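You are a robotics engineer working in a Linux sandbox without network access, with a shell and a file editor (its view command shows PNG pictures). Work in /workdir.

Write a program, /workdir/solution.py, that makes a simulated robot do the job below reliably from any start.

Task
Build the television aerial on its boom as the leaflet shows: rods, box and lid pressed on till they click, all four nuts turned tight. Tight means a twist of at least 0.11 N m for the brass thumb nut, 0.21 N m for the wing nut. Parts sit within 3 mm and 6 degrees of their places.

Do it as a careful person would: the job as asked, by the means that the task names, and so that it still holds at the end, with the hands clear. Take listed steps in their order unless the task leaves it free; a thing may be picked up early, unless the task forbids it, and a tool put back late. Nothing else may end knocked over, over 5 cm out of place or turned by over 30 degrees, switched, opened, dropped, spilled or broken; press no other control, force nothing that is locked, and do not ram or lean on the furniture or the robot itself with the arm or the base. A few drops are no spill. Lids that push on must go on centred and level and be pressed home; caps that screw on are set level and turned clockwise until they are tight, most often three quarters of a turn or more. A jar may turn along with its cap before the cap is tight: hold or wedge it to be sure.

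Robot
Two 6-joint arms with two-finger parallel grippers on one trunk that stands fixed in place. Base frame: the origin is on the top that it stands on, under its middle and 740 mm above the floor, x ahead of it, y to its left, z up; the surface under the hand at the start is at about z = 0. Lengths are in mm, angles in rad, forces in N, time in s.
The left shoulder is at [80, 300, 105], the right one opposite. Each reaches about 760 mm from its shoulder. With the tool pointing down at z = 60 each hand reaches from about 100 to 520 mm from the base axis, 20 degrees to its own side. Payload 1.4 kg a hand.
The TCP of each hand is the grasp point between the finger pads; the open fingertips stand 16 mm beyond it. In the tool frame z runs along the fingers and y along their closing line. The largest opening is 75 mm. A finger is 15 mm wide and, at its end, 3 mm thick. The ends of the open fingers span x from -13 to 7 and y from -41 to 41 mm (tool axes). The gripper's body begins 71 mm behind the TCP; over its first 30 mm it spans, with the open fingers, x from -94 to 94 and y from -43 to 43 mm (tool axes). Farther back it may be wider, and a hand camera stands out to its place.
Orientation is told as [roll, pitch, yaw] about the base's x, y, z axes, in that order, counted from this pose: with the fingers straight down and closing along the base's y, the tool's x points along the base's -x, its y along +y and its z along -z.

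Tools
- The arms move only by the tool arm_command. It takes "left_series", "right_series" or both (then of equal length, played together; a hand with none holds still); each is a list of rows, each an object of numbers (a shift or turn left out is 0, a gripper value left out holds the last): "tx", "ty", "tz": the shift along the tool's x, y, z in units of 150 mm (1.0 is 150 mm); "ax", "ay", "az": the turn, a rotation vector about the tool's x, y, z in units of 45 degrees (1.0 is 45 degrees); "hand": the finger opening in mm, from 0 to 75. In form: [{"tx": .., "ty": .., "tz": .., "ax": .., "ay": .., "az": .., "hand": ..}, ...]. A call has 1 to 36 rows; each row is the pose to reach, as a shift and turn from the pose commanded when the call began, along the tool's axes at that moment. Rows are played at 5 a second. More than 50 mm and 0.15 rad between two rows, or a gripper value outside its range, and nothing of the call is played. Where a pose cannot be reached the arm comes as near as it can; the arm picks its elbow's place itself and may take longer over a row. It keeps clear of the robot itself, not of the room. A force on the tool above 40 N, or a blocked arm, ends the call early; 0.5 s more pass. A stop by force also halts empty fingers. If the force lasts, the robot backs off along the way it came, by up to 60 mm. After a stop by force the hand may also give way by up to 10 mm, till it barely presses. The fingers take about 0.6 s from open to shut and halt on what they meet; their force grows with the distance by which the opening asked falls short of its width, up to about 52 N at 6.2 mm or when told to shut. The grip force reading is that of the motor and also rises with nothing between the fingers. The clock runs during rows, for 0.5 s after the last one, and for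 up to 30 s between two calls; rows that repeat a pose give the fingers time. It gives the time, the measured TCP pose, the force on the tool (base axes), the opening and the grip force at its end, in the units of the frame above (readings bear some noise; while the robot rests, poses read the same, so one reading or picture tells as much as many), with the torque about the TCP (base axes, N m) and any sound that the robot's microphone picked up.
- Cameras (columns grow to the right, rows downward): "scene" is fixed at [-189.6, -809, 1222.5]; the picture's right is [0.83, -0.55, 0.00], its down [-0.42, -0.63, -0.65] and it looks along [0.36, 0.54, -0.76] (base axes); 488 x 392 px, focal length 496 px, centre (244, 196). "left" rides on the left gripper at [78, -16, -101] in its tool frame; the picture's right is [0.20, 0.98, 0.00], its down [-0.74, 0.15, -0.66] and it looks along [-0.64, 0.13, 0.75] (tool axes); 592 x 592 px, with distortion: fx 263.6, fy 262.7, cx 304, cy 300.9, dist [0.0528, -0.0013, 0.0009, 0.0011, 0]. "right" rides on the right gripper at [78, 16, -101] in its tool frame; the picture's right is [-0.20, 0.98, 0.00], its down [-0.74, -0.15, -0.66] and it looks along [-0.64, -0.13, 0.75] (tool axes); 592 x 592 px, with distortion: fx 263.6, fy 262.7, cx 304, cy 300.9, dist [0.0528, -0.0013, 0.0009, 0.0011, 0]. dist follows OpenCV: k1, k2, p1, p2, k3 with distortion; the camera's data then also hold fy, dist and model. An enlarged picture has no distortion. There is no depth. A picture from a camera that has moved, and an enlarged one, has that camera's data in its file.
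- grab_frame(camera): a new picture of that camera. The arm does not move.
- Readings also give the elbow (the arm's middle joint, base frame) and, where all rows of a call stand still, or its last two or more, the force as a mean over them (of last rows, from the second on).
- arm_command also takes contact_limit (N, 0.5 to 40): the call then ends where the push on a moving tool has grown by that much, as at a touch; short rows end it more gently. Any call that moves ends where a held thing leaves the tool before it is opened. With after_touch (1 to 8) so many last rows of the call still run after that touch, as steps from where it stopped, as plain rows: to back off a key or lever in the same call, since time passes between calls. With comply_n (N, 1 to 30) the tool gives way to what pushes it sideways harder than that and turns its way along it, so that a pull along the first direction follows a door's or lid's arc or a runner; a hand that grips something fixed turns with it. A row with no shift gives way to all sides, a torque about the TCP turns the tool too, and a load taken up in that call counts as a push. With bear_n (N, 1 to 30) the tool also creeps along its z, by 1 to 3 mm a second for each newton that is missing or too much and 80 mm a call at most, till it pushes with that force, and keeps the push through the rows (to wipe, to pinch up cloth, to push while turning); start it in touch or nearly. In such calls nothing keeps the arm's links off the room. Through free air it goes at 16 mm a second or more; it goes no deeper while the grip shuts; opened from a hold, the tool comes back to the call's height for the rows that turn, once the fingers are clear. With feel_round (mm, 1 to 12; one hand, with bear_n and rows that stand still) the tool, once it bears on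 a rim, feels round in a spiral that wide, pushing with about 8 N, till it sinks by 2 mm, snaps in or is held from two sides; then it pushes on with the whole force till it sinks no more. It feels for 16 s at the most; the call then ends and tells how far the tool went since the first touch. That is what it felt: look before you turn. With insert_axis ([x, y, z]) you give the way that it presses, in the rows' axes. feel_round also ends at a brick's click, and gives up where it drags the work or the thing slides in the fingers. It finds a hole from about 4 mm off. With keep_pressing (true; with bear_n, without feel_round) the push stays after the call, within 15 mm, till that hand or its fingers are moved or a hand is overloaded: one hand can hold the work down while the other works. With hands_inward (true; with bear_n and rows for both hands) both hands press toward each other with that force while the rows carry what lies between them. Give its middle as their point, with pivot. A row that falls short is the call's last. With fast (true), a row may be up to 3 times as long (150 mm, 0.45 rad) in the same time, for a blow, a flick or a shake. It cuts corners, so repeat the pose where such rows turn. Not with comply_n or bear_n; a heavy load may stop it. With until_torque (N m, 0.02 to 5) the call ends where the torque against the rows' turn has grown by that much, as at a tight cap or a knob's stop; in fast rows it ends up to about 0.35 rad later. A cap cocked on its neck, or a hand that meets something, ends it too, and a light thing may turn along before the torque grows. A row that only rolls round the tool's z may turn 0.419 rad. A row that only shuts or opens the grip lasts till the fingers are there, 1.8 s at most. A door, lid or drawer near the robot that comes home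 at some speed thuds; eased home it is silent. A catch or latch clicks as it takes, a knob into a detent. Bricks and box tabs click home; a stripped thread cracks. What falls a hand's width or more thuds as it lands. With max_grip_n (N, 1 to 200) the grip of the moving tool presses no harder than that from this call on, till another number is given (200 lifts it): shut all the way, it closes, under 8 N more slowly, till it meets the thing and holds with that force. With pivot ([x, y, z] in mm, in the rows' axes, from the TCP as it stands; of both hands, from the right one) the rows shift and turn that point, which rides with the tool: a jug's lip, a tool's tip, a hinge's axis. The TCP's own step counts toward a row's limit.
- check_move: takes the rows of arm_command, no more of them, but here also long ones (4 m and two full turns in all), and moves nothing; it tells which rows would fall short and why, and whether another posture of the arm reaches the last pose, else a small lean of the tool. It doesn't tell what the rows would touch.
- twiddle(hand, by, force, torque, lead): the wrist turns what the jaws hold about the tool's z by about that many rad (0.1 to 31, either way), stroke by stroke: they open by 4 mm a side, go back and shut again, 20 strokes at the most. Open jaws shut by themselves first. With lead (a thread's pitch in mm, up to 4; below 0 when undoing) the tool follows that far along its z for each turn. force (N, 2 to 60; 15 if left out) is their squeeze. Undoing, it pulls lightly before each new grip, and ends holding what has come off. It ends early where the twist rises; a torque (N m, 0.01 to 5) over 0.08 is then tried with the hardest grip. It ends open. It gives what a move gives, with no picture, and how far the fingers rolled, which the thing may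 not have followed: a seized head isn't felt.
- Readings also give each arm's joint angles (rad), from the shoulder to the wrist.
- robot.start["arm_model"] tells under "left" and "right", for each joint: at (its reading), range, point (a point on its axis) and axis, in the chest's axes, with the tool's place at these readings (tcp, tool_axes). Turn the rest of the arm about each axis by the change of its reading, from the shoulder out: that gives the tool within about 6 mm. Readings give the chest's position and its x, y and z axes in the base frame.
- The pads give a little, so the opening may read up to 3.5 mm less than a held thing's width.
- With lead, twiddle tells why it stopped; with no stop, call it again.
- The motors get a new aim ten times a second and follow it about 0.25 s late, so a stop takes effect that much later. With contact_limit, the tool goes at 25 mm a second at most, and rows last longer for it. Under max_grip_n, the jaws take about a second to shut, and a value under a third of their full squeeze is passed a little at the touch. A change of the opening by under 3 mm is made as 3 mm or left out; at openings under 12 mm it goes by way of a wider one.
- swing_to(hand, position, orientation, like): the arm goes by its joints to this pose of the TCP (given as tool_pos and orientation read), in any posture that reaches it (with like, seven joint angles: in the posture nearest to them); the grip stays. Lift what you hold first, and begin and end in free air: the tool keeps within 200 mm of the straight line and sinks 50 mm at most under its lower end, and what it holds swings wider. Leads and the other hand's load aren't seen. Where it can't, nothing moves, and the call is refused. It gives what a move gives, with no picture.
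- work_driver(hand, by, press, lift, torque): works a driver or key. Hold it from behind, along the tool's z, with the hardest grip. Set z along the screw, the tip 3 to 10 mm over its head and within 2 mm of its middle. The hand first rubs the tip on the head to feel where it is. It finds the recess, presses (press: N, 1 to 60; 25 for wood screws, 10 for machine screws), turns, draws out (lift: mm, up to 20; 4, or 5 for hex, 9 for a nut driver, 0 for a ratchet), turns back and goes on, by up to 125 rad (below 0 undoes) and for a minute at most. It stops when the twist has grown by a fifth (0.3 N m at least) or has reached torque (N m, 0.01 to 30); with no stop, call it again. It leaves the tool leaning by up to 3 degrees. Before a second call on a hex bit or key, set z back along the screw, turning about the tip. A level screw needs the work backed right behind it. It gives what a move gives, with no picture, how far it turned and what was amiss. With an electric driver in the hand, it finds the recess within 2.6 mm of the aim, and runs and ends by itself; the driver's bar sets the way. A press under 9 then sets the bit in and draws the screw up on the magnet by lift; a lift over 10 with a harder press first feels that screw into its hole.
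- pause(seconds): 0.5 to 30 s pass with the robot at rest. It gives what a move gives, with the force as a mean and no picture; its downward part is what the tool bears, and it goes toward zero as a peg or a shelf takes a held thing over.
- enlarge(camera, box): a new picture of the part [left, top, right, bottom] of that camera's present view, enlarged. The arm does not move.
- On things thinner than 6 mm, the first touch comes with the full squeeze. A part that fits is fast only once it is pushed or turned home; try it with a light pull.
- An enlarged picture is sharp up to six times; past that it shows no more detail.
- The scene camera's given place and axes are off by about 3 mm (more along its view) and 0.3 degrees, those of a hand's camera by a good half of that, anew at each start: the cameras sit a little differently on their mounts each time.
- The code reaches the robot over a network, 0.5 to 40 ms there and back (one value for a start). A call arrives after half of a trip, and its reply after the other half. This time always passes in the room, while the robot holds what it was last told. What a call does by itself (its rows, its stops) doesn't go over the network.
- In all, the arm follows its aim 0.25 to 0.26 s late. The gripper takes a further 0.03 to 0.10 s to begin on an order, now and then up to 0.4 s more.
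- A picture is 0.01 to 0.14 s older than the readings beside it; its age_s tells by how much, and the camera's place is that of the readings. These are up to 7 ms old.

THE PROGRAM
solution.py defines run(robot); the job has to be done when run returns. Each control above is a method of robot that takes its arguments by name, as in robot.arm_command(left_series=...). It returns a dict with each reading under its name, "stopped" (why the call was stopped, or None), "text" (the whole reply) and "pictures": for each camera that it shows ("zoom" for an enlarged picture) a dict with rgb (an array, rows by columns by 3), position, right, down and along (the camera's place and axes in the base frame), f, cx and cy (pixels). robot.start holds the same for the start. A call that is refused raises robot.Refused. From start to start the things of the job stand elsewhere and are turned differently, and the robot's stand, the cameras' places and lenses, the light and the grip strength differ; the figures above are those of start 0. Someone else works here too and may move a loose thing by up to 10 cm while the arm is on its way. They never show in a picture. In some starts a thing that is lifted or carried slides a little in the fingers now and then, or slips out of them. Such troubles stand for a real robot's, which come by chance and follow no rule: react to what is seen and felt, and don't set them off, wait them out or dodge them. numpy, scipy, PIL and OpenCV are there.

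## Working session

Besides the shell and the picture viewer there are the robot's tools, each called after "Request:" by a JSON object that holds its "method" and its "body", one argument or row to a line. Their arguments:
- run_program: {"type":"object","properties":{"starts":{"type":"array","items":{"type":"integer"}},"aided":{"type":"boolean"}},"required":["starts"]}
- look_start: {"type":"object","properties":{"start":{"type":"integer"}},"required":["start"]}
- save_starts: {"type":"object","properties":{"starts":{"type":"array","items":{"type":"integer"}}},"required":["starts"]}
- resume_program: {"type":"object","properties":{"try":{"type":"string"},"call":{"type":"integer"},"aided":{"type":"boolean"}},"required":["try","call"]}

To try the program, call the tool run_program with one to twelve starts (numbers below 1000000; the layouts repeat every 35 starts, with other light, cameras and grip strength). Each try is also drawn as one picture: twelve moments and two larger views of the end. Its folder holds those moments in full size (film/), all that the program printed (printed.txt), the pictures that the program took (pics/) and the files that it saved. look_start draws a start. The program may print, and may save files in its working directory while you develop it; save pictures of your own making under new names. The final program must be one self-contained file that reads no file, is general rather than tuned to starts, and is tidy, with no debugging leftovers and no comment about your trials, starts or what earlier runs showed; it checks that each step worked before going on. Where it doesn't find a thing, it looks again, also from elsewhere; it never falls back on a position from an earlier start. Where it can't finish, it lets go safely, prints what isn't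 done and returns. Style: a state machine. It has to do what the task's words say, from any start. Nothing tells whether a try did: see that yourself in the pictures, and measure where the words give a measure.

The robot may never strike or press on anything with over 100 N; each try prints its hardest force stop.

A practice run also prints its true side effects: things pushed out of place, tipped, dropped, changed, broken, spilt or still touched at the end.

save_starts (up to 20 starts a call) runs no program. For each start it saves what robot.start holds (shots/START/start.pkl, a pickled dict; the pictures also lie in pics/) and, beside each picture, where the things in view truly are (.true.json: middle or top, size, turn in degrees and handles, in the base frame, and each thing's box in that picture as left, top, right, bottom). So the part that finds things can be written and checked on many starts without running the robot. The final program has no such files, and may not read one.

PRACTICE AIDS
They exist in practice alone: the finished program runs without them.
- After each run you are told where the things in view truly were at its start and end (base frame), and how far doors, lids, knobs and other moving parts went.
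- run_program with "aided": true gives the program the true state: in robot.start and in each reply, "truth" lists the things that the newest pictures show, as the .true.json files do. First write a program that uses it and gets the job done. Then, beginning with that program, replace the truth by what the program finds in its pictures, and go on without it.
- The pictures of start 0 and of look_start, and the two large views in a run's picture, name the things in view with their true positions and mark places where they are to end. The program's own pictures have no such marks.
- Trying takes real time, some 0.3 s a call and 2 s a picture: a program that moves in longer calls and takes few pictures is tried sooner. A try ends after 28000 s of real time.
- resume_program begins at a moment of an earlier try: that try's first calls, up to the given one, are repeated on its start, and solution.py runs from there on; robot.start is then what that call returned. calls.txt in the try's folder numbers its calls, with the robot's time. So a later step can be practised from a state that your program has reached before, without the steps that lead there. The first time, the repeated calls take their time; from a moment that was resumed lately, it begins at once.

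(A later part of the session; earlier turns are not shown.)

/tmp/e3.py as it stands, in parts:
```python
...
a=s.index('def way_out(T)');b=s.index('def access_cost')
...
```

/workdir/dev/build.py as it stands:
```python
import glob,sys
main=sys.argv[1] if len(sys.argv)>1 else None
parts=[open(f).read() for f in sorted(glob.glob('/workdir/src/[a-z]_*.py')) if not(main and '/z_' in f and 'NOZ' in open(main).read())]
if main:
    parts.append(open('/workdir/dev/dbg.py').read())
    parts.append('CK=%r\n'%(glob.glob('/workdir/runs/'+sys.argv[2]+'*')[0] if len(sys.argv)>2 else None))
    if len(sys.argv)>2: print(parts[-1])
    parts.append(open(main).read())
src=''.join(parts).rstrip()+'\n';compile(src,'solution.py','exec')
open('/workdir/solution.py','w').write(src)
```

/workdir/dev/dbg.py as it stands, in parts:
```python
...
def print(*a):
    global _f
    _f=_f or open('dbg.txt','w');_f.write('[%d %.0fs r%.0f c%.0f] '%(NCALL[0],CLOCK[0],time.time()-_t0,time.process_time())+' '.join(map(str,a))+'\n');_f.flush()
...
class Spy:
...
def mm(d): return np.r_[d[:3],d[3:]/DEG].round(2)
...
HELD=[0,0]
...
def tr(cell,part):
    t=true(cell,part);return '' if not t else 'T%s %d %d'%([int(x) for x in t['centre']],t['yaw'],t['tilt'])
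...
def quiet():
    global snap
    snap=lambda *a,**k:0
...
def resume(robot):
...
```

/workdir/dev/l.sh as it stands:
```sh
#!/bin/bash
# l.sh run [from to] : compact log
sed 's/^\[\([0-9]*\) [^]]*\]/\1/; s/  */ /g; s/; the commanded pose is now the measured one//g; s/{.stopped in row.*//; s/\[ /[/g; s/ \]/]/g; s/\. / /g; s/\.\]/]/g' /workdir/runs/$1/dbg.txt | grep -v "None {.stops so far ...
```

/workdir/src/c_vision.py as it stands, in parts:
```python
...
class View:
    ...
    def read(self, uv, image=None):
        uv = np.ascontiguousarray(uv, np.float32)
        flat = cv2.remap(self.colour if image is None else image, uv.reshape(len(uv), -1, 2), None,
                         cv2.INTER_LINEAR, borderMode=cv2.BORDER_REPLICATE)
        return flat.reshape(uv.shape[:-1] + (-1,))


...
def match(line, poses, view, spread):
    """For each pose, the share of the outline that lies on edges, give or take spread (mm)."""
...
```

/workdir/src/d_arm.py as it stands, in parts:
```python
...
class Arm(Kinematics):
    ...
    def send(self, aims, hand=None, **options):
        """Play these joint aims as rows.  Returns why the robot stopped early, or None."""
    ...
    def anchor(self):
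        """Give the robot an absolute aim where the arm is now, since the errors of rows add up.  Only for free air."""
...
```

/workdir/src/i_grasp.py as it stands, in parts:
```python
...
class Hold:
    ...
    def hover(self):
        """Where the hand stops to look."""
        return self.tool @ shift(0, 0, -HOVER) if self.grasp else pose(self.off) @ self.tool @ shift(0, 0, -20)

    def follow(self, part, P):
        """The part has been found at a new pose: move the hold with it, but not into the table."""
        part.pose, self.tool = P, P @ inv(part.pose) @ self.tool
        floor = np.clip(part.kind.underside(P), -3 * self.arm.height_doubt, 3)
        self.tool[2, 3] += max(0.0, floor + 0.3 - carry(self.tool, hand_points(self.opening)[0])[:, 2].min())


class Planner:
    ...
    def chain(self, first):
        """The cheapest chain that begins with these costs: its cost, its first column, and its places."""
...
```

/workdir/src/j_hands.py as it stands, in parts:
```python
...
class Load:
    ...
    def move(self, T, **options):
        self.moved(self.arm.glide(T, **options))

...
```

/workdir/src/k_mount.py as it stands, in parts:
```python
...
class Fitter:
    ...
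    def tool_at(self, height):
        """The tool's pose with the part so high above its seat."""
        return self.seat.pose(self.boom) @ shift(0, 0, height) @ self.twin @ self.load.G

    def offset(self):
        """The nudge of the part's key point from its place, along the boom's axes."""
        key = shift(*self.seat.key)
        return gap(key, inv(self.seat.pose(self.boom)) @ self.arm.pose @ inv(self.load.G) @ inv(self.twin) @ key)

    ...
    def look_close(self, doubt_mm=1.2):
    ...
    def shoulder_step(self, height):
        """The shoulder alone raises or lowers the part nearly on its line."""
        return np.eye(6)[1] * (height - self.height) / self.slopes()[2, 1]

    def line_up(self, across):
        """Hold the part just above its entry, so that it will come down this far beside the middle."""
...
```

```bash
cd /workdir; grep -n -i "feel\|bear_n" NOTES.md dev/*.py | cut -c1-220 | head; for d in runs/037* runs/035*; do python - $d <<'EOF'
import sys,re
L=open(sys.argv[1]+'/dbg.txt').read().split('\n');cur=None;out={}
for l in L:
    m=re.match(r'\[\d+ [^]]*\] > fit (.*)',l)
    if m: cur=m.group(1).split()[0][:5];out.setdefault(cur,[]).append(0)
    if 'MISS' in l and cur: out[cur][-1]+=1
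print(sys.argv[1][5:],' '.join('%s:%s'%(k,','.join(map(str,v))) for k,v in out.items()))
EOF
done
```

```text
dev/m5.py:17:    r=arm.send([arm.aim]*20,bear_n=10);rec('bear');print(arm.reply['text'])
037_start0 clamp:0 strap:0 wing:1,0 box:0 dipol:0 board:1 thumb:0,0 lid:0 refle:0 rod:1,0,1,0,0,0,0,0
037_start10 clamp:0 strap:0 wing:0,0 box:1 dipol:0 board:1 thumb:5,0 lid:1 refle:0 rod:0,0,1,0,0,0,0
037_start11 clamp:0 strap:0 wing:0,0 box:0 dipol:0 board:0 thumb:1,0 lid:0 refle:0 rod:0,0,0,0,0,0,0
037_start12 clamp:0 strap:0 wing:0,0 box:0,0 dipol:5 board:0 thumb:2,0 lid:0 refle:0 rod:0,0,2,0,1,0,0,0
037_start13 clamp:0 strap:0,0 wing:0,0 box:0 dipol:0 board:0 thumb:12
037_start15 clamp:0 strap:0 wing:0,0 box:0 dipol:0 board:0 thumb:0,1 lid:0 refle:0 rod:0,2,2,0,0,0,0,0
037_start17 clamp:0 strap:0 wing:0,0 box:0 dipol:0 board:0 thumb:0,2 lid:1 refle:0 rod:3
037_start19 clamp:0 strap:0 wing:1,1 box:3 dipol:3 board:0 thumb:14,1,1 lid:0 refle:0 rod:2,0,0,0,0,0,0,0
037_start3 clamp:0 strap:0 wing:0,0 box:0 dipol:0 board:0 thumb:1,0 lid:0 refle:0 rod:0,0,0,0,0,0,0,1
037_start6 clamp:0 strap:0 wing:0,1 box:0 dipol:0 board:0 thumb:14,7,6 lid:0 refle:0,0 rod:0
037_start7 
037_start9 
035_start1 clamp:0 strap:0 wing:0,1 box:0 dipol:0 board:0 thumb:1,6 lid:0 refle:0 rod:0,0,0,0,0,0,0,0
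035_start14 clamp:0 strap:0 wing:0,0 box:0 dipol:0 board:0 thumb:0,3 lid:0 refle:0 rod:0,0,0,0,2,0,14,14,7,0
035_start16 clamp:0 strap:0 wing:1,5 box:0 dipol:0 board:11 thumb:0,1 lid:0 refle:1 rod:0,0,0,0,0,0,0,0
035_start17 clamp:0 strap:0 wing:1,0 box:0 dipol:0
035_start19 clamp:0 strap:0 wing:0,0 box:0 dipol:0 board:0 thumb:1,13 lid:0 refle:2 rod:0
035_start2 clamp:0 strap:0 wing:0,0 box:0 dipol:1 board:0 thumb:0,0 lid:0 refle:0 rod:0,0,0,0,0,2,0,0
035_start3 clamp:0 strap:0 wing:3
035_start4 clamp:0 strap:0 wing:0,0 box:0 dipol:0 board:0 thumb:1,1 lid:0 refle:0,0 rod:3,1,1,0,0,0,1,0
035_start5 clamp:0 strap:0 wing:0,2 box:14,11,0 dipol:0 board:0 thumb:0,0 lid:0 refle:2 rod:1,0,0,0,0,0,0,0
035_start7 
035_start8 clamp:0 strap:0 wing:0,1 box:0 dipol:0 board:0 thumb:0,1 lid:0 refle:0 rod:0,1,0,0,0,0,0,0
035_start9 clamp:0 strap:0 wing:0
```

```bash
cd /workdir; n=$(grep -n "> fit thumb" runs/037_start6/dbg.txt | head -1 | sed 's/.*\[\([0-9]*\) .*/\1/'); echo $n; W=150 dev/l.sh 037_start6 $n $((n+260)) | sed 's/look //; s/guide//' | cut -c1-135 | head -75
```

```text
784
784 held thumb nut True [0.96, 0.97] G [-0.2 0.2 0.5 -0.3 -0 -0.1] gap 12.4
784 > fit thumb nut
788 0.94 [-0.6 0.4 1.1 -0.2 0.1 -0.4]  0.74 [-0.8 -1.6 0.2] off [1.7 3.7 25.4 0.8 -1.1 0.3] T[354, 17, 79] -6 1
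790 0.96 [-0.6 0.4 1.1 -0.3 0.2 -0.9]  0.69 [0.1 -0.8 0.1] off [-0.2 -1.3 15 0.1 -0.1 -0.6] T[353, 12, 69] -7 1
790 0.96 [-0.6 0.4 1.1 -0.3 0.2 -0.9]  0.92 [-0.4 -0.4 0.1] off [0.3 -1.7 15 0.1 -0.1 -0.6] T[353, 12, 69] -7 1
795 0.98 [-0.6 0.4 1.2 -0.3 0.1 -1.4]  0.88 [-0.9 -0.7 0.1] off [-1.3 1.2 12.2 0.7 0.4 -1.2] T[351, 15, 67] -7 1
800 0.97 [-0.6 0.4 1.2 -0.3 0 -1.7]  0.91 [-0.4 -1 0.1] off [0.1 -0.2 13.5 0.3 -0 -1.4] T[352, 14, 68] -7 1
802 0.95 [-0.7 0.4 1.2 -0.4 0 -1.7]  0.92 [-0.6 -0.5 0.1] off [0.1 -1 10.4 0.4 0.4 -1.4] T[352, 13, 65] -7 1
802 MISS [0 -1.2] (1, 1)
810 0.95 [-0.7 0.4 1.2 -0.3 0.1 -2]  0.81 [-0.5 -0.8 -0.2] off [-0.2 -1.2 14.2 0.2 0 -1.8] T[352, 12, 68] -7 1
810 0.95 [-0.7 0.4 1.2 -0.3 0.1 -2]  0.91 [-0.9 -0.3 -0.2] off [0.1 -1.7 14.2 0.2 0 -1.8] T[352, 12, 68] -7 1
816 0.97 [-0.7 0.4 1.2 -0.2 0.1 -1.8]  0.87 [-0.9 -0.6 -0.2] off [0.7 2 13.4 1.2 -0.2 -1.6] T[353, 16, 67] -7 0
819 0.97 [-0.6 0.4 1.1 -0.2 0 -1.8]  0.86 [-1 -0.7 -0.2] off [-0.1 0.9 13.7 0.8 0.1 -1.6] T[352, 15, 68] -7 1
823 0.97 [-0.7 0.4 1.2 -0.2 0.1 -1.8]  0.89 [-0.8 -0.4 -0.2] off [0.8 -0.6 13.9 0.5 -0.1 -1.6] T[353, 13, 68] -7 1
826 0.97 [-0.6 0.4 1.2 -0.2 0.1 -1.9]  0.88 [-0.7 -0.4 -0.2] off [-1.2 1 13.9 0.8 0.4 -1.6] T[351, 15, 68] -7 1
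833 0.96 [-0.6 0.4 1.2 -0.3 -0 -2.3]  0.87 [-0.3 -0.6 -0.2] off [0.3 -0.8 11.2 0.6 0.5 -2.2] T[353, 13, 65] -7 1
833 MISS [0.3 -0.5] (1, 1)
840 0.96 [-0.6 0.4 1.2 -0.3 0 -2.5]  0.65 [-1 -1.1 0.3] off [0.6 -0.5 12.4 0.5 0.2 -2.4] T[353, 13, 67] -7 1
840 0.96 [-0.6 0.4 1.2 -0.3 0 -2.5]  0.92 [-1.1 -0.6 0.3] off [0.7 -1 12.4 0.5 0.2 -2.4] T[353, 13, 67] -7 1
847 0.97 [-0.6 0.4 1.2 -0.2 0.1 -2.7]  0.89 [-0.9 -1.1 0.3] off [-0.5 0.7 13 0.8 0.4 -2.6] T[352, 14, 67] -7 1
849 0.97 [-0.6 0.4 1.2 -0.2 0 -2.9]  0.89 [-0.9 -1.1 0.3] off [-0.3 0.6 12.3 0.9 0.5 -2.8] T[352, 14, 67] -7 1
849 MISS [0 1.6] (1, 1)
857 0.97 [-0.6 0.4 1.2 -0.2 0.1 -2.8]  0.69 [-1.2 -2.3 1.9] off [0.3 1.6 12.3 0.7 0.3 -2.6] T[352, 14, 68] -7 1
857 0.97 [-0.6 0.4 1.2 -0.2 0.1 -2.8]  0.91 [-1.2 -2.1 2] off [0.3 1.4 12.3 0.8 0.3 -2.6] T[352, 14, 68] -7 1
863 0.97 [-0.6 0.4 1.2 -0.3 0 -2.7]  0.9 [-1.8 -1.8 2] off [-0.2 0.3 12.1 0.4 0.5 -2.5] T[351, 13, 68] -7 1
865 0.96 [-0.7 0.4 1.2 -0.2 0 -2.7]  0.9 [-1.5 -1.9 2] off [-0.2 0.1 9.4 0.6 0.8 -2.5] T[352, 13, 65] -7 1
865 MISS [-0.4 -0.7] (1, 1)
873 0.97 [-0.7 0.4 1.2 -0.3 0.1 -2.5]  0.68 [-0.2 -1.6 0.6] off [-1.5 -0.2 13.1 0.4 0.4 -2.3] T[351, 13, 67] -7 1
873 0.97 [-0.7 0.4 1.2 -0.3 0.1 -2.5]  0.93 [-0.5 -1.1 0.6] off [-1.2 -0.7 13.1 0.4 0.4 -2.4] T[351, 13, 67] -7 1
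878 0.97 [-0.6 0.4 1.2 -0.2 0 -2.6]  0.92 [-0.8 -0.8 0.6] off [-1.1 0.5 12.3 0.8 0.5 -2.5] T[351, 14, 67] -7 1
886 0.96 [-0.7 0.4 1.2 -0.2 0.1 -2.7]  0.9 [-0.8 -1 0.6] off [1 -1 16.2 0.2 -0.4 -2.6] T[353, 13, 71] -7 1
891 0.97 [-0.7 0.4 1.2 -0.2 0.1 -2.6]  0.89 [-0.6 -0.9 0.6] off [-0.5 0.1 14.3 0.6 0 -2.5] T[352, 14, 69] -7 1
893 0.97 [-0.6 0.4 1.2 -0.2 -0 -2.9]  0.92 [-1.3 -0.5 0.6] off [0.2 -0.4 10.6 0.7 0.4 -2.8] T[352, 13, 65] -7 1
893 MISS [0.2 -0.4] (1, 1)
900 0.97 [-0.7 0.4 1.3 -0.2 0 -3]  0.72 [-1.4 -1.2 0.5] off [-0.6 0.8 11.6 0.6 0.3 -2.8] T[351, 14, 67] -7 1
900 0.97 [-0.7 0.4 1.3 -0.2 0 -3]  0.91 [-1.5 -0.8 0.6] off [-0.6 0.4 11.6 0.6 0.3 -2.8] T[351, 14, 67] -7 1
902 0.97 [-0.7 0.4 1.3 -0.3 0 -2.8]  0.93 [-1.4 -0.1 0.6] off [-0.4 -0.4 11.2 0.6 0.3 -2.6] T[352, 13, 66] -7 1
902 MISS [-0.3 -0.1] (1, 1)
908 0.97 [-0.7 0.4 1.3 -0.3 0 -2.9]  0.71 [-0.6 -1.3 1.1] off [-1.1 0.8 11.5 0.5 0.1 -2.7] T[351, 14, 66] -7 1
908 0.97 [-0.7 0.4 1.3 -0.3 0 -2.9]  0.92 [-0.6 -1 1.1] off [-1.1 0.4 11.5 0.5 0.1 -2.7] T[351, 14, 66] -7 1
916 0.97 [-0.7 0.4 1.3 -0.2 0 -2.9]  0.9 [-1.1 -0.9 1.1] off [2 1.4 12.5 0.8 -0.6 -2.8] T[354, 15, 68] -7 1
920 0.97 [-0.7 0.4 1.3 -0.2 0 -3]  0.89 [-1.3 -1.2 1.1] off [1.3 0.4 12.9 0.5 -0.4 -2.8] T[353, 14, 68] -7 1
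922 0.96 [-0.7 0.4 1.3 -0.2 -0 -3.2]  0.91 [-0.7 -0.7 1.1] off [0.4 -0.1 10.9 0.4 -0.2 -3.1] T[352, 13, 66] -7 1
922 MISS [0.4 0] (1, 1)
927 0.97 [-0.7 0.4 1.3 -0.2 0 -3.1]  0.7 [-0.7 -1 1.3] off [-1.2 1.5 12.7 0.5 -0.4 -2.9] T[351, 15, 68] -7 1
927 0.97 [-0.7 0.4 1.3 -0.2 0 -3.1]  0.91 [-0.9 -0.5 1.3] off [-1 0.9 12.7 0.5 -0.4 -2.9] T[351, 15, 68] -7 1
932 0.98 [-0.7 0.4 1.3 -0.2 0 -3.1]  0.89 [-1.5 -0.9 1.3] off [-1.7 -0.3 13 0.1 -0.1 -3] T[350, 13, 68] -7 2
935 0.97 [-0.7 0.4 1.3 -0.1 -0 -3]  0.89 [-1.2 -1.1 1.3] off [-1.1 0.5 13.1 0.3 -0.3 -2.9] T[351, 14, 68] -7 1
937 0.98 [-0.7 0.4 1.3 -0.2 0 -2.8]  0.9 [-1.6 -1 1.3] off [-1 0.8 11.2 0.5 -0.1 -2.7] T[351, 14, 67] -7 1
937 MISS [-0.9 1.1] (1, 1)
943 0.98 [-0.7 0.4 1.3 -0.2 -0 -3.1]  0.69 [-1.6 -1.7 1.8] off [-1.6 2 11.4 0.3 -0.3 -3] T[350, 15, 67] -7 1
943 0.98 [-0.7 0.4 1.3 -0.2 -0 -3.1]  0.9 [-1.5 -1.4 1.8] off [-1.7 1.7 11.4 0.3 -0.3 -3] T[350, 15, 67] -7 1
949 0.97 [-0.6 0.4 1.3 -0.1 -0.1 -3.1]  0.91 [-1.2 -1.5 1.8] off [1.4 0.6 13.4 0 -1.2 -3] T[353, 14, 69] -7 2
951 0.97 [-0.7 0.4 1.3 -0.2 -0.1 -3.2]  0.9 [-0.9 -1.4 1.8] off [1.2 0.3 10.4 0.1 -1 -3.1] T[353, 14, 66] -7 2
951 MISS [1.2 0.1] (1, 1)
956 0.97 [-0.6 0.4 1.3 -0.1 -0.2 -3.2]  0.7 [-1.2 -1.6 1.6] off [0.5 1.3 10.8 0.1 -0.9 -3] T[352, 14, 67] -7 2
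956 0.97 [-0.6 0.4 1.3 -0.1 -0.2 -3.2]  0.91 [-1.1 -1.2 1.6] off [0.5 0.9 10.8 0.2 -0.9 -3] T[352, 14, 67] -7 2
963 0.97 [-0.6 0.4 1.3 -0.2 -0.1 -3]  0.87 [-0.7 -1.6 1.6] off [-3.6 0.5 15.1 -0.6 -0.5 -2.8] T[348, 14, 70] -7 2
971 0.93 [-0.7 0.4 1.3 -0.2 -0.2 -2.6]  0.91 [-1.1 -1.2 1.6] off [0.7 -2.4 14.4 -1 -1.3 -2.6] T[352, 11, 70] -7 3
980 0.97 [-0.6 0.4 1.3 -0.2 -0.1 -2.6]  0.87 [-0.8 -1.5 1.6] off [-3.2 0.8 13.6 -0.4 -0.5 -2.5] T[348, 14, 69] -7 2
983 0.95 [-0.7 0.4 1.3 -0.2 -0.1 -2.6]  0.9 [-1 -1.3 1.6] off [-0.5 -1.3 13.7 -0.8 -1.1 -2.5] T[351, 12, 69] -7 3
991 0.95 [-0.7 0.4 1.3 -0.2 -0.2 -2.6]  0.9 [-1.4 -1.2 1.6] off [-1.2 -0.5 10.5 -0.6 -0.7 -2.5] T[350, 13, 66] -7 2
991 MISS [-1.2 -0.6] (1, 1)
997 0.97 [-0.7 0.4 1.4 -0.2 -0.1 -2.9]  0.77 [-0.8 -1.8 1.4] off [-2.7 0.8 11.4 -0.5 -0.8 -2.8] T[349, 14, 67] -7 2
997 0.97 [-0.7 0.4 1.4 -0.2 -0.1 -2.9]  0.92 [-1.2 -1.2 1.4] off [-2.4 0.1 11.4 -0.5 -0.8 -2.8] T[349, 14, 67] -7 2
1002 0.96 [-0.7 0.4 1.4 -0.2 -0.1 -2.7]  0.93 [-0.7 -0.4 1.4] off [1.7 -0.4 13 -0.3 -2.1 -2.6] T[353, 13, 68] -7 3
1008 0.96 [-0.6 0.5 1.3 -0 -0.2 -2.8]  0.88 [-0.7 -0.7 1.4] off [1.1 1.1 13 -0 -1.9 -2.7] T[353, 15, 68] -7 2
1010 0.97 [-0.6 0.5 1.3 -0.1 -0.1 -3]  0.88 [-0.8 -1.3 1.4] off [1.5 1.6 11.3 0.1 -1.9 -2.9] T[353, 15, 67] -7 2
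1010 MISS [1.6 1.9] (1, 1)
1018 0.95 [-0.6 0.4 1.2 -0.1 -0.1 -3.1]  0.65 [-1.5 -1.7 2] off [0.8 3 13 -0.2 -2.2 -2.9] T[352, 16, 69] -7 3
1018 0.95 [-0.6 0.4 1.2 -0.1 -0.1 -3.1]  0.9 [-1.3 -1.3 2] off [0.6 2.6 13 -0.1 -2.2 -2.9] T[352, 16, 69] -7 3
1024 0.94 [-0.6 0.5 1.3 0.1 -0.3 -3.1]  0.87 [-1.8 -1.8 2] off [2.5 -3.7 14.1 -1.7 -2.2 -3.1] T[354, 10, 70] -7 4
1030 0.94 [-0.7 0.4 1.3 -0.1 -0.2 -2.9]  0.9 [-1.6 -1.7 2] off [2.2 -1.3 13.3 -1 -2.6 -3] T[354, 12, 69] -7 4
1033 0.94 [-0.7 0.4 1.3 -0.1 -0.2 -3.2]  0.92 [-1.4 -1.4 2] off [2.6 -2.3 13.3 -1.2 -2.7 -3.2] T[354, 11, 69] -7 4
1038 0.96 [-0.7 0.4 1.4 -0.1 -0.2 -3]  0.87 [-1.4 -2 2] off [0.9 -0.4 11.7 -0.9 -2.3 -3.1] T[352, 13, 68] -7 3
```

```bash
cd /workdir; ls runs/037_start6/ck0784*; grep "true T" runs/037_start6/dbg.txt | sed -n '1,60p' | grep -E "5[56]\]" | cut -c1-80; cat > dev/mq.py <<'EOF'
def run(robot):
    robot=Spy(robot)
    global print
    try:
        job,state=resume(robot);f=job.fitter;arm=f.arm;load=f.load;entry=f.seat.entry
        quiet();P=print
        def hush(*a):
            if a[0]!='  look': P(*a)
        print=hush
        def rec(tag,look=True):
            if look: f.look_close()
            P('   ',tag,mm(f.offset()).round(1)[:5],'F',arm.force,tr(job.cell,load.part),'G',HELD[1][:5])
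        f.hover()
        for k,off in enumerate([(0,0),(0,-.8),(.8,0),(0,.8),(-.8,0),(1.5,0),(0,-1.6),(-1.2,1.2),(2.2,1),(0,0),(0,-2.5),(-2,-1)]):
            load.move(f.tool_at(entry+4),step_mm=3,step_rad=.03)
            if not arm.aim_known: arm.anchor();load.move(f.tool_at(entry+3),step_mm=3,step_rad=.03)
            P('trial',off);f.line_up(np.array(off));rec('lined')
            goal=arm.q+f.shoulder_step(entry-5.5)
            arm.follow(arm.q+np.outer((.5,1),goal-arm.q));rec('down')
            if k%2==0:
                for F in (3,6):
                    if f.height>entry-3.5: arm.follow([goal],push=-F*Z);rec('push%d'%F)
            if f.height>entry-3.5:
                axis=(arm.chain(arm.aim)[0][:3,:3].T@-Z).tolist();t=CLOCK[0]
                s=arm.send([arm.aim]*3,bear_n=6,feel_round=3,insert_axis=axis)
                P(s,CLOCK[0]-t,arm.reply['text'][:900] if k<2 else '');arm.aim,arm.aim_known=arm.motors.copy(),False;rec('felt')
    except Exception:
        P(traceback.format_exc());raise
EOF
python dev/build.py dev/mq.py 037_start6/ck0784_fit
```

```text
runs/037_start6/ck0784_fit_thumb_nut.pkl
[1411 2113s r2707 c128]   true T[352, 12, 56] -25 0
[1655 2530s r3342 c136]   true T[308, 13, 56] 151 0
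CK='/workdir/runs/037_start6/ck0784_fit_thumb_nut.pkl'
```

Request:
{"method": "resume_program", "body": {
  "try": "037_start6",
  "call": 784,
  "aided": true
}}

```text
start 6: the program ran to its end; ended at 1753 s after 308 calls; force stops 0; side effects: yagi nut1 is still touched; picture: runs/045_start6/film.png
truly, at the start (base frame, mm): folded dipole middle [340.0, 297.0, 15.0], turned 103.0 degrees; matching board middle [541.0, 298.0, 7.0], turned -170.0 degrees; mast clamp block middle [435.0, 75.0, 11.0], turned 132.0 degrees; mast clamp strap middle [537.0, 109.0, 8.0], turned -111.0 degrees; short aerial rod middle [162.0, -90.0, 8.0], turned 31.0 degrees; short aerial rod middle [187.0, -268.0, 8.0], turned 122.0 degrees; short aerial rod middle [430.0, -312.0, 8.0], turned -129.0 degrees; short aerial rod middle [490.0, -571.0, 8.0], turned 96.0 degrees; short aerial rod middle [201.0, -448.0, 8.0], turned -123.0 degrees; short aerial rod middle [578.0, -409.0, 8.0], turned -16.0 degrees; short aerial rod middle [448.0, -425.0, 8.0], turned 109.0 degrees; short aerial rod middle [517.0, -302.0, 14.0], turned 3.0 degrees; long reflector rod middle [412.0, 376.0, 8.0], turned -92.0 degrees; junction box base middle [421.0, 179.0, 19.0], turned 120.0 degrees; brass thumb nut middle [199.0, 60.0, 9.0], turned -157.0 degrees; junction box lid middle [503.0, -51.0, 18.0], turned 93.0 degrees
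truly, at the end (base frame, mm): folded dipole middle [331.0, 31.0, 45.0], turned -91.0 degrees; matching board middle [331.0, 13.0, 52.0], turned 90.0 degrees; mast clamp block middle [330.0, 157.0, 42.0], turned 91.0 degrees; mast clamp strap middle [330.0, 157.0, 61.0], turned 90.0 degrees; short aerial rod middle [162.0, -90.0, 8.0], turned 31.0 degrees; short aerial rod middle [187.0, -268.0, 8.0], turned 122.0 degrees; short aerial rod middle [430.0, -312.0, 8.0], turned -129.0 degrees; short aerial rod middle [490.0, -571.0, 8.0], turned 96.0 degrees; short aerial rod middle [201.0, -448.0, 8.0], turned -123.0 degrees; short aerial rod middle [578.0, -409.0, 8.0], turned -16.0 degrees; short aerial rod middle [448.0, -425.0, 8.0], turned 109.0 degrees; short aerial rod middle [517.0, -302.0, 14.0], turned 3.0 degrees; long reflector rod middle [412.0, 376.0, 8.0], turned -92.0 degrees; junction box base middle [330.0, 12.0, 39.0], turned 90.0 degrees; brass thumb nut middle [547.0, 176.0, 9.0], turned -10.0 degrees; brass thumb nut middle [352.0, 12.0, 60.0], turned -1.0 degrees
```

```bash
cd /workdir; W=260 dev/l.sh 045_start6 | head -100
```

```text
789 trial (0, 0)
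813 lined [0.4 0.2 14.3 0.3 0.2] F [-0.6 0.2 -1.1] T[352, 14, 69] -7 1 G [-0.6 0.4 1.1 -0.2 0.1]
815 down [0.4 -0.7 10.7 0.3 0.6] F [2.4 -2 2.8] T[352, 13, 65] -7 1 G [-0.6 0.4 1.1 -0.3 -0.1]
817 push3 [0.6 -1 4.7 1.1 1.1] F [-0.6 1.4 1.8] T[353, 12, 59] -7 1 G [-0.7 0.4 1.2 -0.4 0.2]
818 trial (0, -0.8)
832 lined [-0.2 -0.4 14.5 0.5 -0] F [-0.1 0.3 -0.1] T[352, 13, 69] -5 1 G [-0.7 0.4 1.2 -0.2 0.6]
834 down [-0.2 -1.1 8.4 0.8 0.7] F [0 0.7 -0.2] T[352, 13, 63] -5 1 G [-0.7 0.4 1.2 -0.4 0.4]
835 ! arm_command None {'the left tool went since the first touch': [-0.5, -0.2, -0.6]}
835 None 17.699999999999818 clock: 1511.1
836 felt [0.9 -0.4 3.4 0.7 1.3] F [1.18 1.29 7.8] T[353, 12, 59] -6 1 G [-0.5 0.9 1.6 2.7 0.3]
839 trial (0.8, 0)
849 lined [1.1 0.3 13.4 1.1 -1.4] F [-1.4 1 -0.7] T[353, 14, 68] -5 1 G [-0.8 0.8 1.7 2 1.4]
851 down [1 0.3 12.4 1 -1.3] F [-2.8 3 -0.8] T[353, 14, 67] -5 1 G [-0.8 0.8 1.7 1.9 1.3]
853 push3 [1.5 0.6 11.5 1.2 -1.3] F [-2.8 2.3 1.2] T[353, 14, 67] -5 1 G [-0.8 0.8 1.7 1.9 1.3]
855 push6 [0.7 -0.9 4.3 1.4 1] F [-0.4 -0.8 3.4] T[353, 12, 59] -5 1 G [-0.6 0.9 2.1 2.9 0.4]
856 trial (0, 0.8)
881 lined [-0.6 1.4 14 0.9 -1.8] F [-2.9 2.5 -1.2] T[351, 15, 69] -4 2 G [-0.8 0.7 2.1 1.5 2]
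883 down [-1 1.1 12.5 1.1 -1.6] F [1.9 -1.6 2.3] T[351, 15, 67] -4 1 G [-0.9 0.7 2.1 1.4 2.2]
884 ! arm_command stopped in row 3 (left hand): it sank and bears again, or is held from two sides {'the left tool went since the first touch': [0.3, -2.3, -6.9], 'stopped in row 3 (left hand)': 'it sank and bears again, or is held from two sides'}
884 stopped in row 3 (left hand): it sank and bears again, or is held from two sides 3.7999999999999545 
885 felt [0 -1.1 4.8 1 -0.1] F [1.88 -0.84 6.23] T[352, 12, 60] -4 0 G [-0.9 1 2.4 3.2 2.1]
888 trial (-0.8, 0)
913 lined [-0.6 0.1 13.3 0.1 -2.2] F [2.2 -1 1.6] T[351, 14, 68] -3 2 G [-1.2 0.6 2.5 0.9 3.1]
915 down [-0.9 0.7 12.2 0.2 -1.9] F [0.4 -0.6 2.5] T[351, 15, 67] -3 2 G [-1.1 0.6 2.4 0.9 3]
917 push3 [1.4 0.8 10.6 0.4 -2] F [1.9 -1.5 3.5] T[353, 14, 65] -3 2 G [-1.1 0.6 2.4 0.9 3]
919 push6 [2.3 0.8 9.1 0.6 -2] F [1.1 -1.8 4.5] T[354, 14, 65] -3 2 G [-1.1 0.6 2.4 0.8 3]
920 ! arm_command stopped in row 3 (left hand): it sank and bears again, or is held from two sides {'the left tool went since the first touch': [-1.2, -1.3, -5.1], 'stopped in row 3 (left hand)': 'it sank and bears again, or is held from two sides'}
920 stopped in row 3 (left hand): it sank and bears again, or is held from two sides 2.2000000000000455 
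921 felt [0.4 -1.2 5.1 1 0.6] F [0.28 -0.79 6.56] T[353, 12, 60] -3 1 G [-1 1 2.7 3.3 2.7]
924 trial (1.5, 0)
938 lined [1.7 0.4 14.8 0.4 -2.5] F [-0.4 -0.2 0.2] T[354, 14, 69] -3 3 G [-1.2 0.8 2.7 1.5 3.9]
940 down [1.8 0.2 12 0.8 -2.2] F [-0.7 2 0.7] T[354, 14, 67] -3 2 G [-1.3 0.7 2.7 1.3 4]
941 ! arm_command None {'the left tool went since the first touch': [-0.8, -0.1, -0.2]}
941 None 18.0 
942 felt [2.6 -0.6 3.1 -1.6 -1.8] F [0.66 2.03 7.84] T[354, 12, 59] -4 4 G [-0.9 0.9 2.9 2.7 2.1]
945 trial (0, -1.6)
959 lined [0.3 -2 13.9 0.4 -1.9] F [-2.8 2.5 -1] T[352, 12, 69] -4 2 G [-1.2 0.7 3.1 1.2 3.4]
961 down [-0.4 -1.5 5.8 1.2 -0.9] F [-0.9 -0.6 -0.4] T[352, 12, 60] -4 1 G [-1.2 0.7 3.2 1.3 3.5]
962 trial (-1.2, 1.2)
982 lined [-1.1 0.8 14 0.3 -0] F [-1.1 0.4 -0.6] T[351, 15, 68] -3 1 G [-1.3 0.6 3.1 0.8 4.1]
984 down [-0.8 1.4 11.6 0.7 0.4] F [-1.8 0.8 0.9] T[351, 15, 67] -3 1 G [-1.3 0.6 3.1 0.9 4.1]
985 ! arm_command stopped in row 3 (left hand): it sank and bears again, or is held from two sides {'the left tool went since the first touch': [-0.9, -2.3, -6.4], 'stopped in row 3 (left hand)': 'it sank and bears again, or is held from two sides'}
985 stopped in row 3 (left hand): it sank and bears again, or is held from two sides 4.399999999999864 
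986 felt [0.3 -1.1 4.6 1.2 0.1] F [3.05 -1.13 6.61] T[352, 12, 60] -3 0 G [-1.5 0.8 3.3 2 5.3]
989 trial (2.2, 1)
1013 lined [2.7 0.9 13.1 0.7 -2.2] F [0.8 -0.8 0.5] T[354, 15, 67] -4 2 G [-1.7 0.6 3.4 1 6]
1015 down [3.1 1.2 12 0.8 -1.9] F [-1.9 1.8 1.8] T[355, 15, 67] -4 2 G [-1.6 0.6 3.3 1 6]
1017 push3 [5 0.8 11 1 -2.4] F [2.6 -0.5 4.5] T[357, 15, 66] -4 2 G [-1.6 0.6 3.4 0.9 6]
1019 push6 [5.6 1 10 1.1 -2.4] F [0.3 -0.4 6.3] T[357, 15, 65] -4 2 G [-1.6 0.7 3.3 0.9 6]
1020 ! arm_command stopped in row 3 (left hand): it sank and bears again, or is held from two sides {'the left tool went since the first touch': [-2.4, -1.6, -6.6], 'stopped in row 3 (left hand)': 'it sank and bears again, or is held from two sides'}
1020 stopped in row 3 (left hand): it sank and bears again, or is held from two sides 17.0 
1021 felt [2.3 -1.7 3.9 -2.7 -0] F [0.04 0.21 8.06] T[355, 12, 59] -4 4 G [-1.2 0.6 3.4 1 3.4]
1024 trial (0, 0)
1045 lined [-0.5 -0.1 13.5 1.6 -1.7] F [-1.1 -0.5 -0.7] T[352, 14, 68] -4 2 G [-1.7 0.5 3.4 0.3 5]
1047 down [-0.2 -1.1 10.3 1.6 -1.3] F [-2.4 1.2 -0.4] T[352, 13, 65] -4 1 G [-1.7 0.6 3.4 0.3 4.9]
1048 ! arm_command None {'the left tool went since the first touch': [-0.3, -0.1, -0.5]}
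1048 None 17.799999999999955 
1049 felt [0.3 -0.7 4 1.2 -0.1] F [0.76 1.62 7.73] T[352, 12, 60] -4 0 G [-1.5 0.9 3.8 2.7 4.6]
1052 trial (0, -2.5)
1068 lined [-0.5 -2.7 12.6 0.2 -1.8] F [-2.5 2.3 -1.4] T[352, 11, 67] -4 2 G [-1.8 0.7 3.8 1.3 5.8]
1070 down [-0.3 -2.5 11.3 0.4 -1.6] F [-1.7 1.1 -1.8] T[352, 11, 66] -4 2 G [-1.8 0.7 3.9 1.3 5.9]
1072 push3 [-0 -0.8 9.6 0.9 -1.3] F [1.4 -1.3 2.3] T[352, 13, 64] -4 1 G [-1.8 0.7 3.9 1.2 5.9]
1074 push6 [0 -1.1 4.8 1.3 -0.3] F [1 -0.3 4.2] T[352, 12, 60] -4 0 G [-1.8 0.8 4 1.7 5.7]
1075 trial (-2, -1)
1088 lined [-1.9 -1.1 13 -0.1 -0.2] F [-3 2.1 -1.1] T[350, 13, 67] -3 1 G [-1.9 0.7 4 1.1 6.2]
1090 down [-1.3 -1.4 11.6 0 0] F [-0.4 -0.5 0.8] T[351, 13, 66] -2 1 G [-1.8 0.8 3.9 1.1 6.2]
1091 ! arm_command None {'the left tool went since the first touch': [-1.7, 0.4, -4.7]}
1091 None 17.700000000000045 
1092 felt [0.3 -1.8 4.1 1 0.2] F [0.46 1.64 7.82] T[352, 12, 60] -1 0 G [-2 1 4.2 3 7.8]
```

```bash
cd /workdir; grep -A24 "17.699" runs/045_start6/dbg.txt | cut -c1-200; grep -n "swing_to" runs/045_start6/calls.txt | head -3 | cut -c1-200; grep -h "commanded pose" runs/037*/dbg.txt | sed 's/.*stopped in row [0-9]* ([a-z]* hand)://; s/{.*//; s/[0-9.]\+/N/g' | sort | uniq -c
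```

```text
[835 1511s r1556 c4] None 17.699999999999818 clock: 1511.1
left_tool_pos: [352.1, 8.2, 79.2]
left_orientation: [-0.039, 0.002, 1.084]
left_contact_force: [-2.4, 2.4, 4.4]
left_mean force: [1.18, 1.29, 7.8]
left_torque: [0.09, 0.06, 0.06]
left_finger_gap: 12.7
left_gripper_force: 26.2
left_joint angles: [0.682, 0.478, 0.0, 1.414, 1.211, 1.576, 1.766]
left_elbow: [170.1, 210.9, 340.0]
right_tool_pos: [65.3, -626.0, 289.7]
right_orientation: [0.0, -0.693, -1.555]
right_contact_force: [-0.4, -0.2, -0.1]
right_mean force: [0.05, 0.0, 0.03]
right_torque: [-0.01, -0.06, 0.02]
right_finger_gap: 44.0
right_gripper_force: 0.1
right_joint angles: [-1.553, -0.103, 0.0, 1.349, 1.201, 1.573, 0.002]
right_elbow: [59.9, -292.9, 368.1]
left joints allow a turn about the tool's z of: [4.014, -0.175]
the left tool went since the first touch: [-0.5, -0.2, -0.6]
chest position: [0.0, 0.1, 105.0]
chest axes: [[1.0, 0.0, 0.0001], [0.0, 1.0, 0.0], [-0.000
[836 1511s r1557 c4]     felt [ 0.9 -0.4  3.4  0.7  1.3] F [1.18 1.29 7.8 ] T[353, 12, 59] -6 1 G [-0.5  0.9  1.6  2.7  0.3]
[839 1515s r1572 c4] trial (0.8, 0)
1:1 0.8 s swing_to
3:3 6.8 s swing_to
8:8 13.8 s swing_to
      1  the force on the tool passed its limit at N N (the readings are from after the stop); the commanded pose is now the measured one
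      1  the force on the tool passed its limit at N N (the readings are from after the stop); the commanded pose is now the measured one 
      1  the held thing left the tool; the commanded pose is now the measured one
      7  the held thing left the tool; the commanded pose is now the measured one 
      1  the held thing left the tool; the commanded pose is now the measured one z N roll N M -N F [-N -N -N]
     43  the torque grew by the amount asked; the commanded pose is now the measured one 
      1  the torque grew by the amount asked; the commanded pose is now the measured one z N roll -N M -N F [ N  -N  N]
      4  the torque grew by the amount asked; the commanded pose is now the measured one z N roll -N M -N F [ N -N  N]
      1  the torque grew by the amount asked; the commanded pose is now the measured one z N roll -N M -N F [-N -N -N]
      3  the torque grew by the amount asked; the commanded pose is now the measured one z N roll -N M -N F [N N N ]
      1  the torque grew by the amount asked; the commanded pose is now the measured one z N roll -N M -N F [N N N]
      1  the torque grew by the amount asked; the commanded pose is now the measured one z N roll -N M N F [ N -N -N]
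      1  the torque grew by the amount asked; the commanded pose is now the measured one z N roll N M -N F [ N  N  -N]
      1  the torque grew by the amount asked; the commanded pose is now the measured one z N roll N M -N F [-N   N   N]
      1  the torque grew by the amount asked; the commanded pose is now the measured one z N roll N M -N F [-N  N   N]
      1  the torque grew by the amount asked; the commanded pose is now the measured one z N roll N M -N F [-N  N  -N]
      3  the torque grew by the amount asked; the commanded pose is now the measured one z N roll N M -N F [-N  N  N ]
      7  the torque grew by the amount asked; the commanded pose is now the measured one z N roll N M -N F [-N  N  N]
      1  the torque grew by the amount asked; the commanded pose is now the measured one z N roll N M -N F [-N  N -N ]
      7  the torque grew by the amount asked; the commanded pose is now the measured one z N roll N M -N F [-N  N -N]
      1  the torque grew by the amount asked; the commanded pose is now the measured one z N roll N M -N F [-N -N  N ]
      3  the torque grew by the amount asked; the commanded pose is now the measured one z N roll N M -N F [-N -N  N]
      3  the torque grew by the amount asked; the commanded pose is now the measured one z N roll N M -N F [-N -N -N]
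      2  the torque grew by the amount asked; the commanded pose is now the measured one z N roll N M -N F [N N N]
      1  the torque grew by the amount asked; the commanded pose is now the measured one z N roll N M N F [-N  N -N]
```

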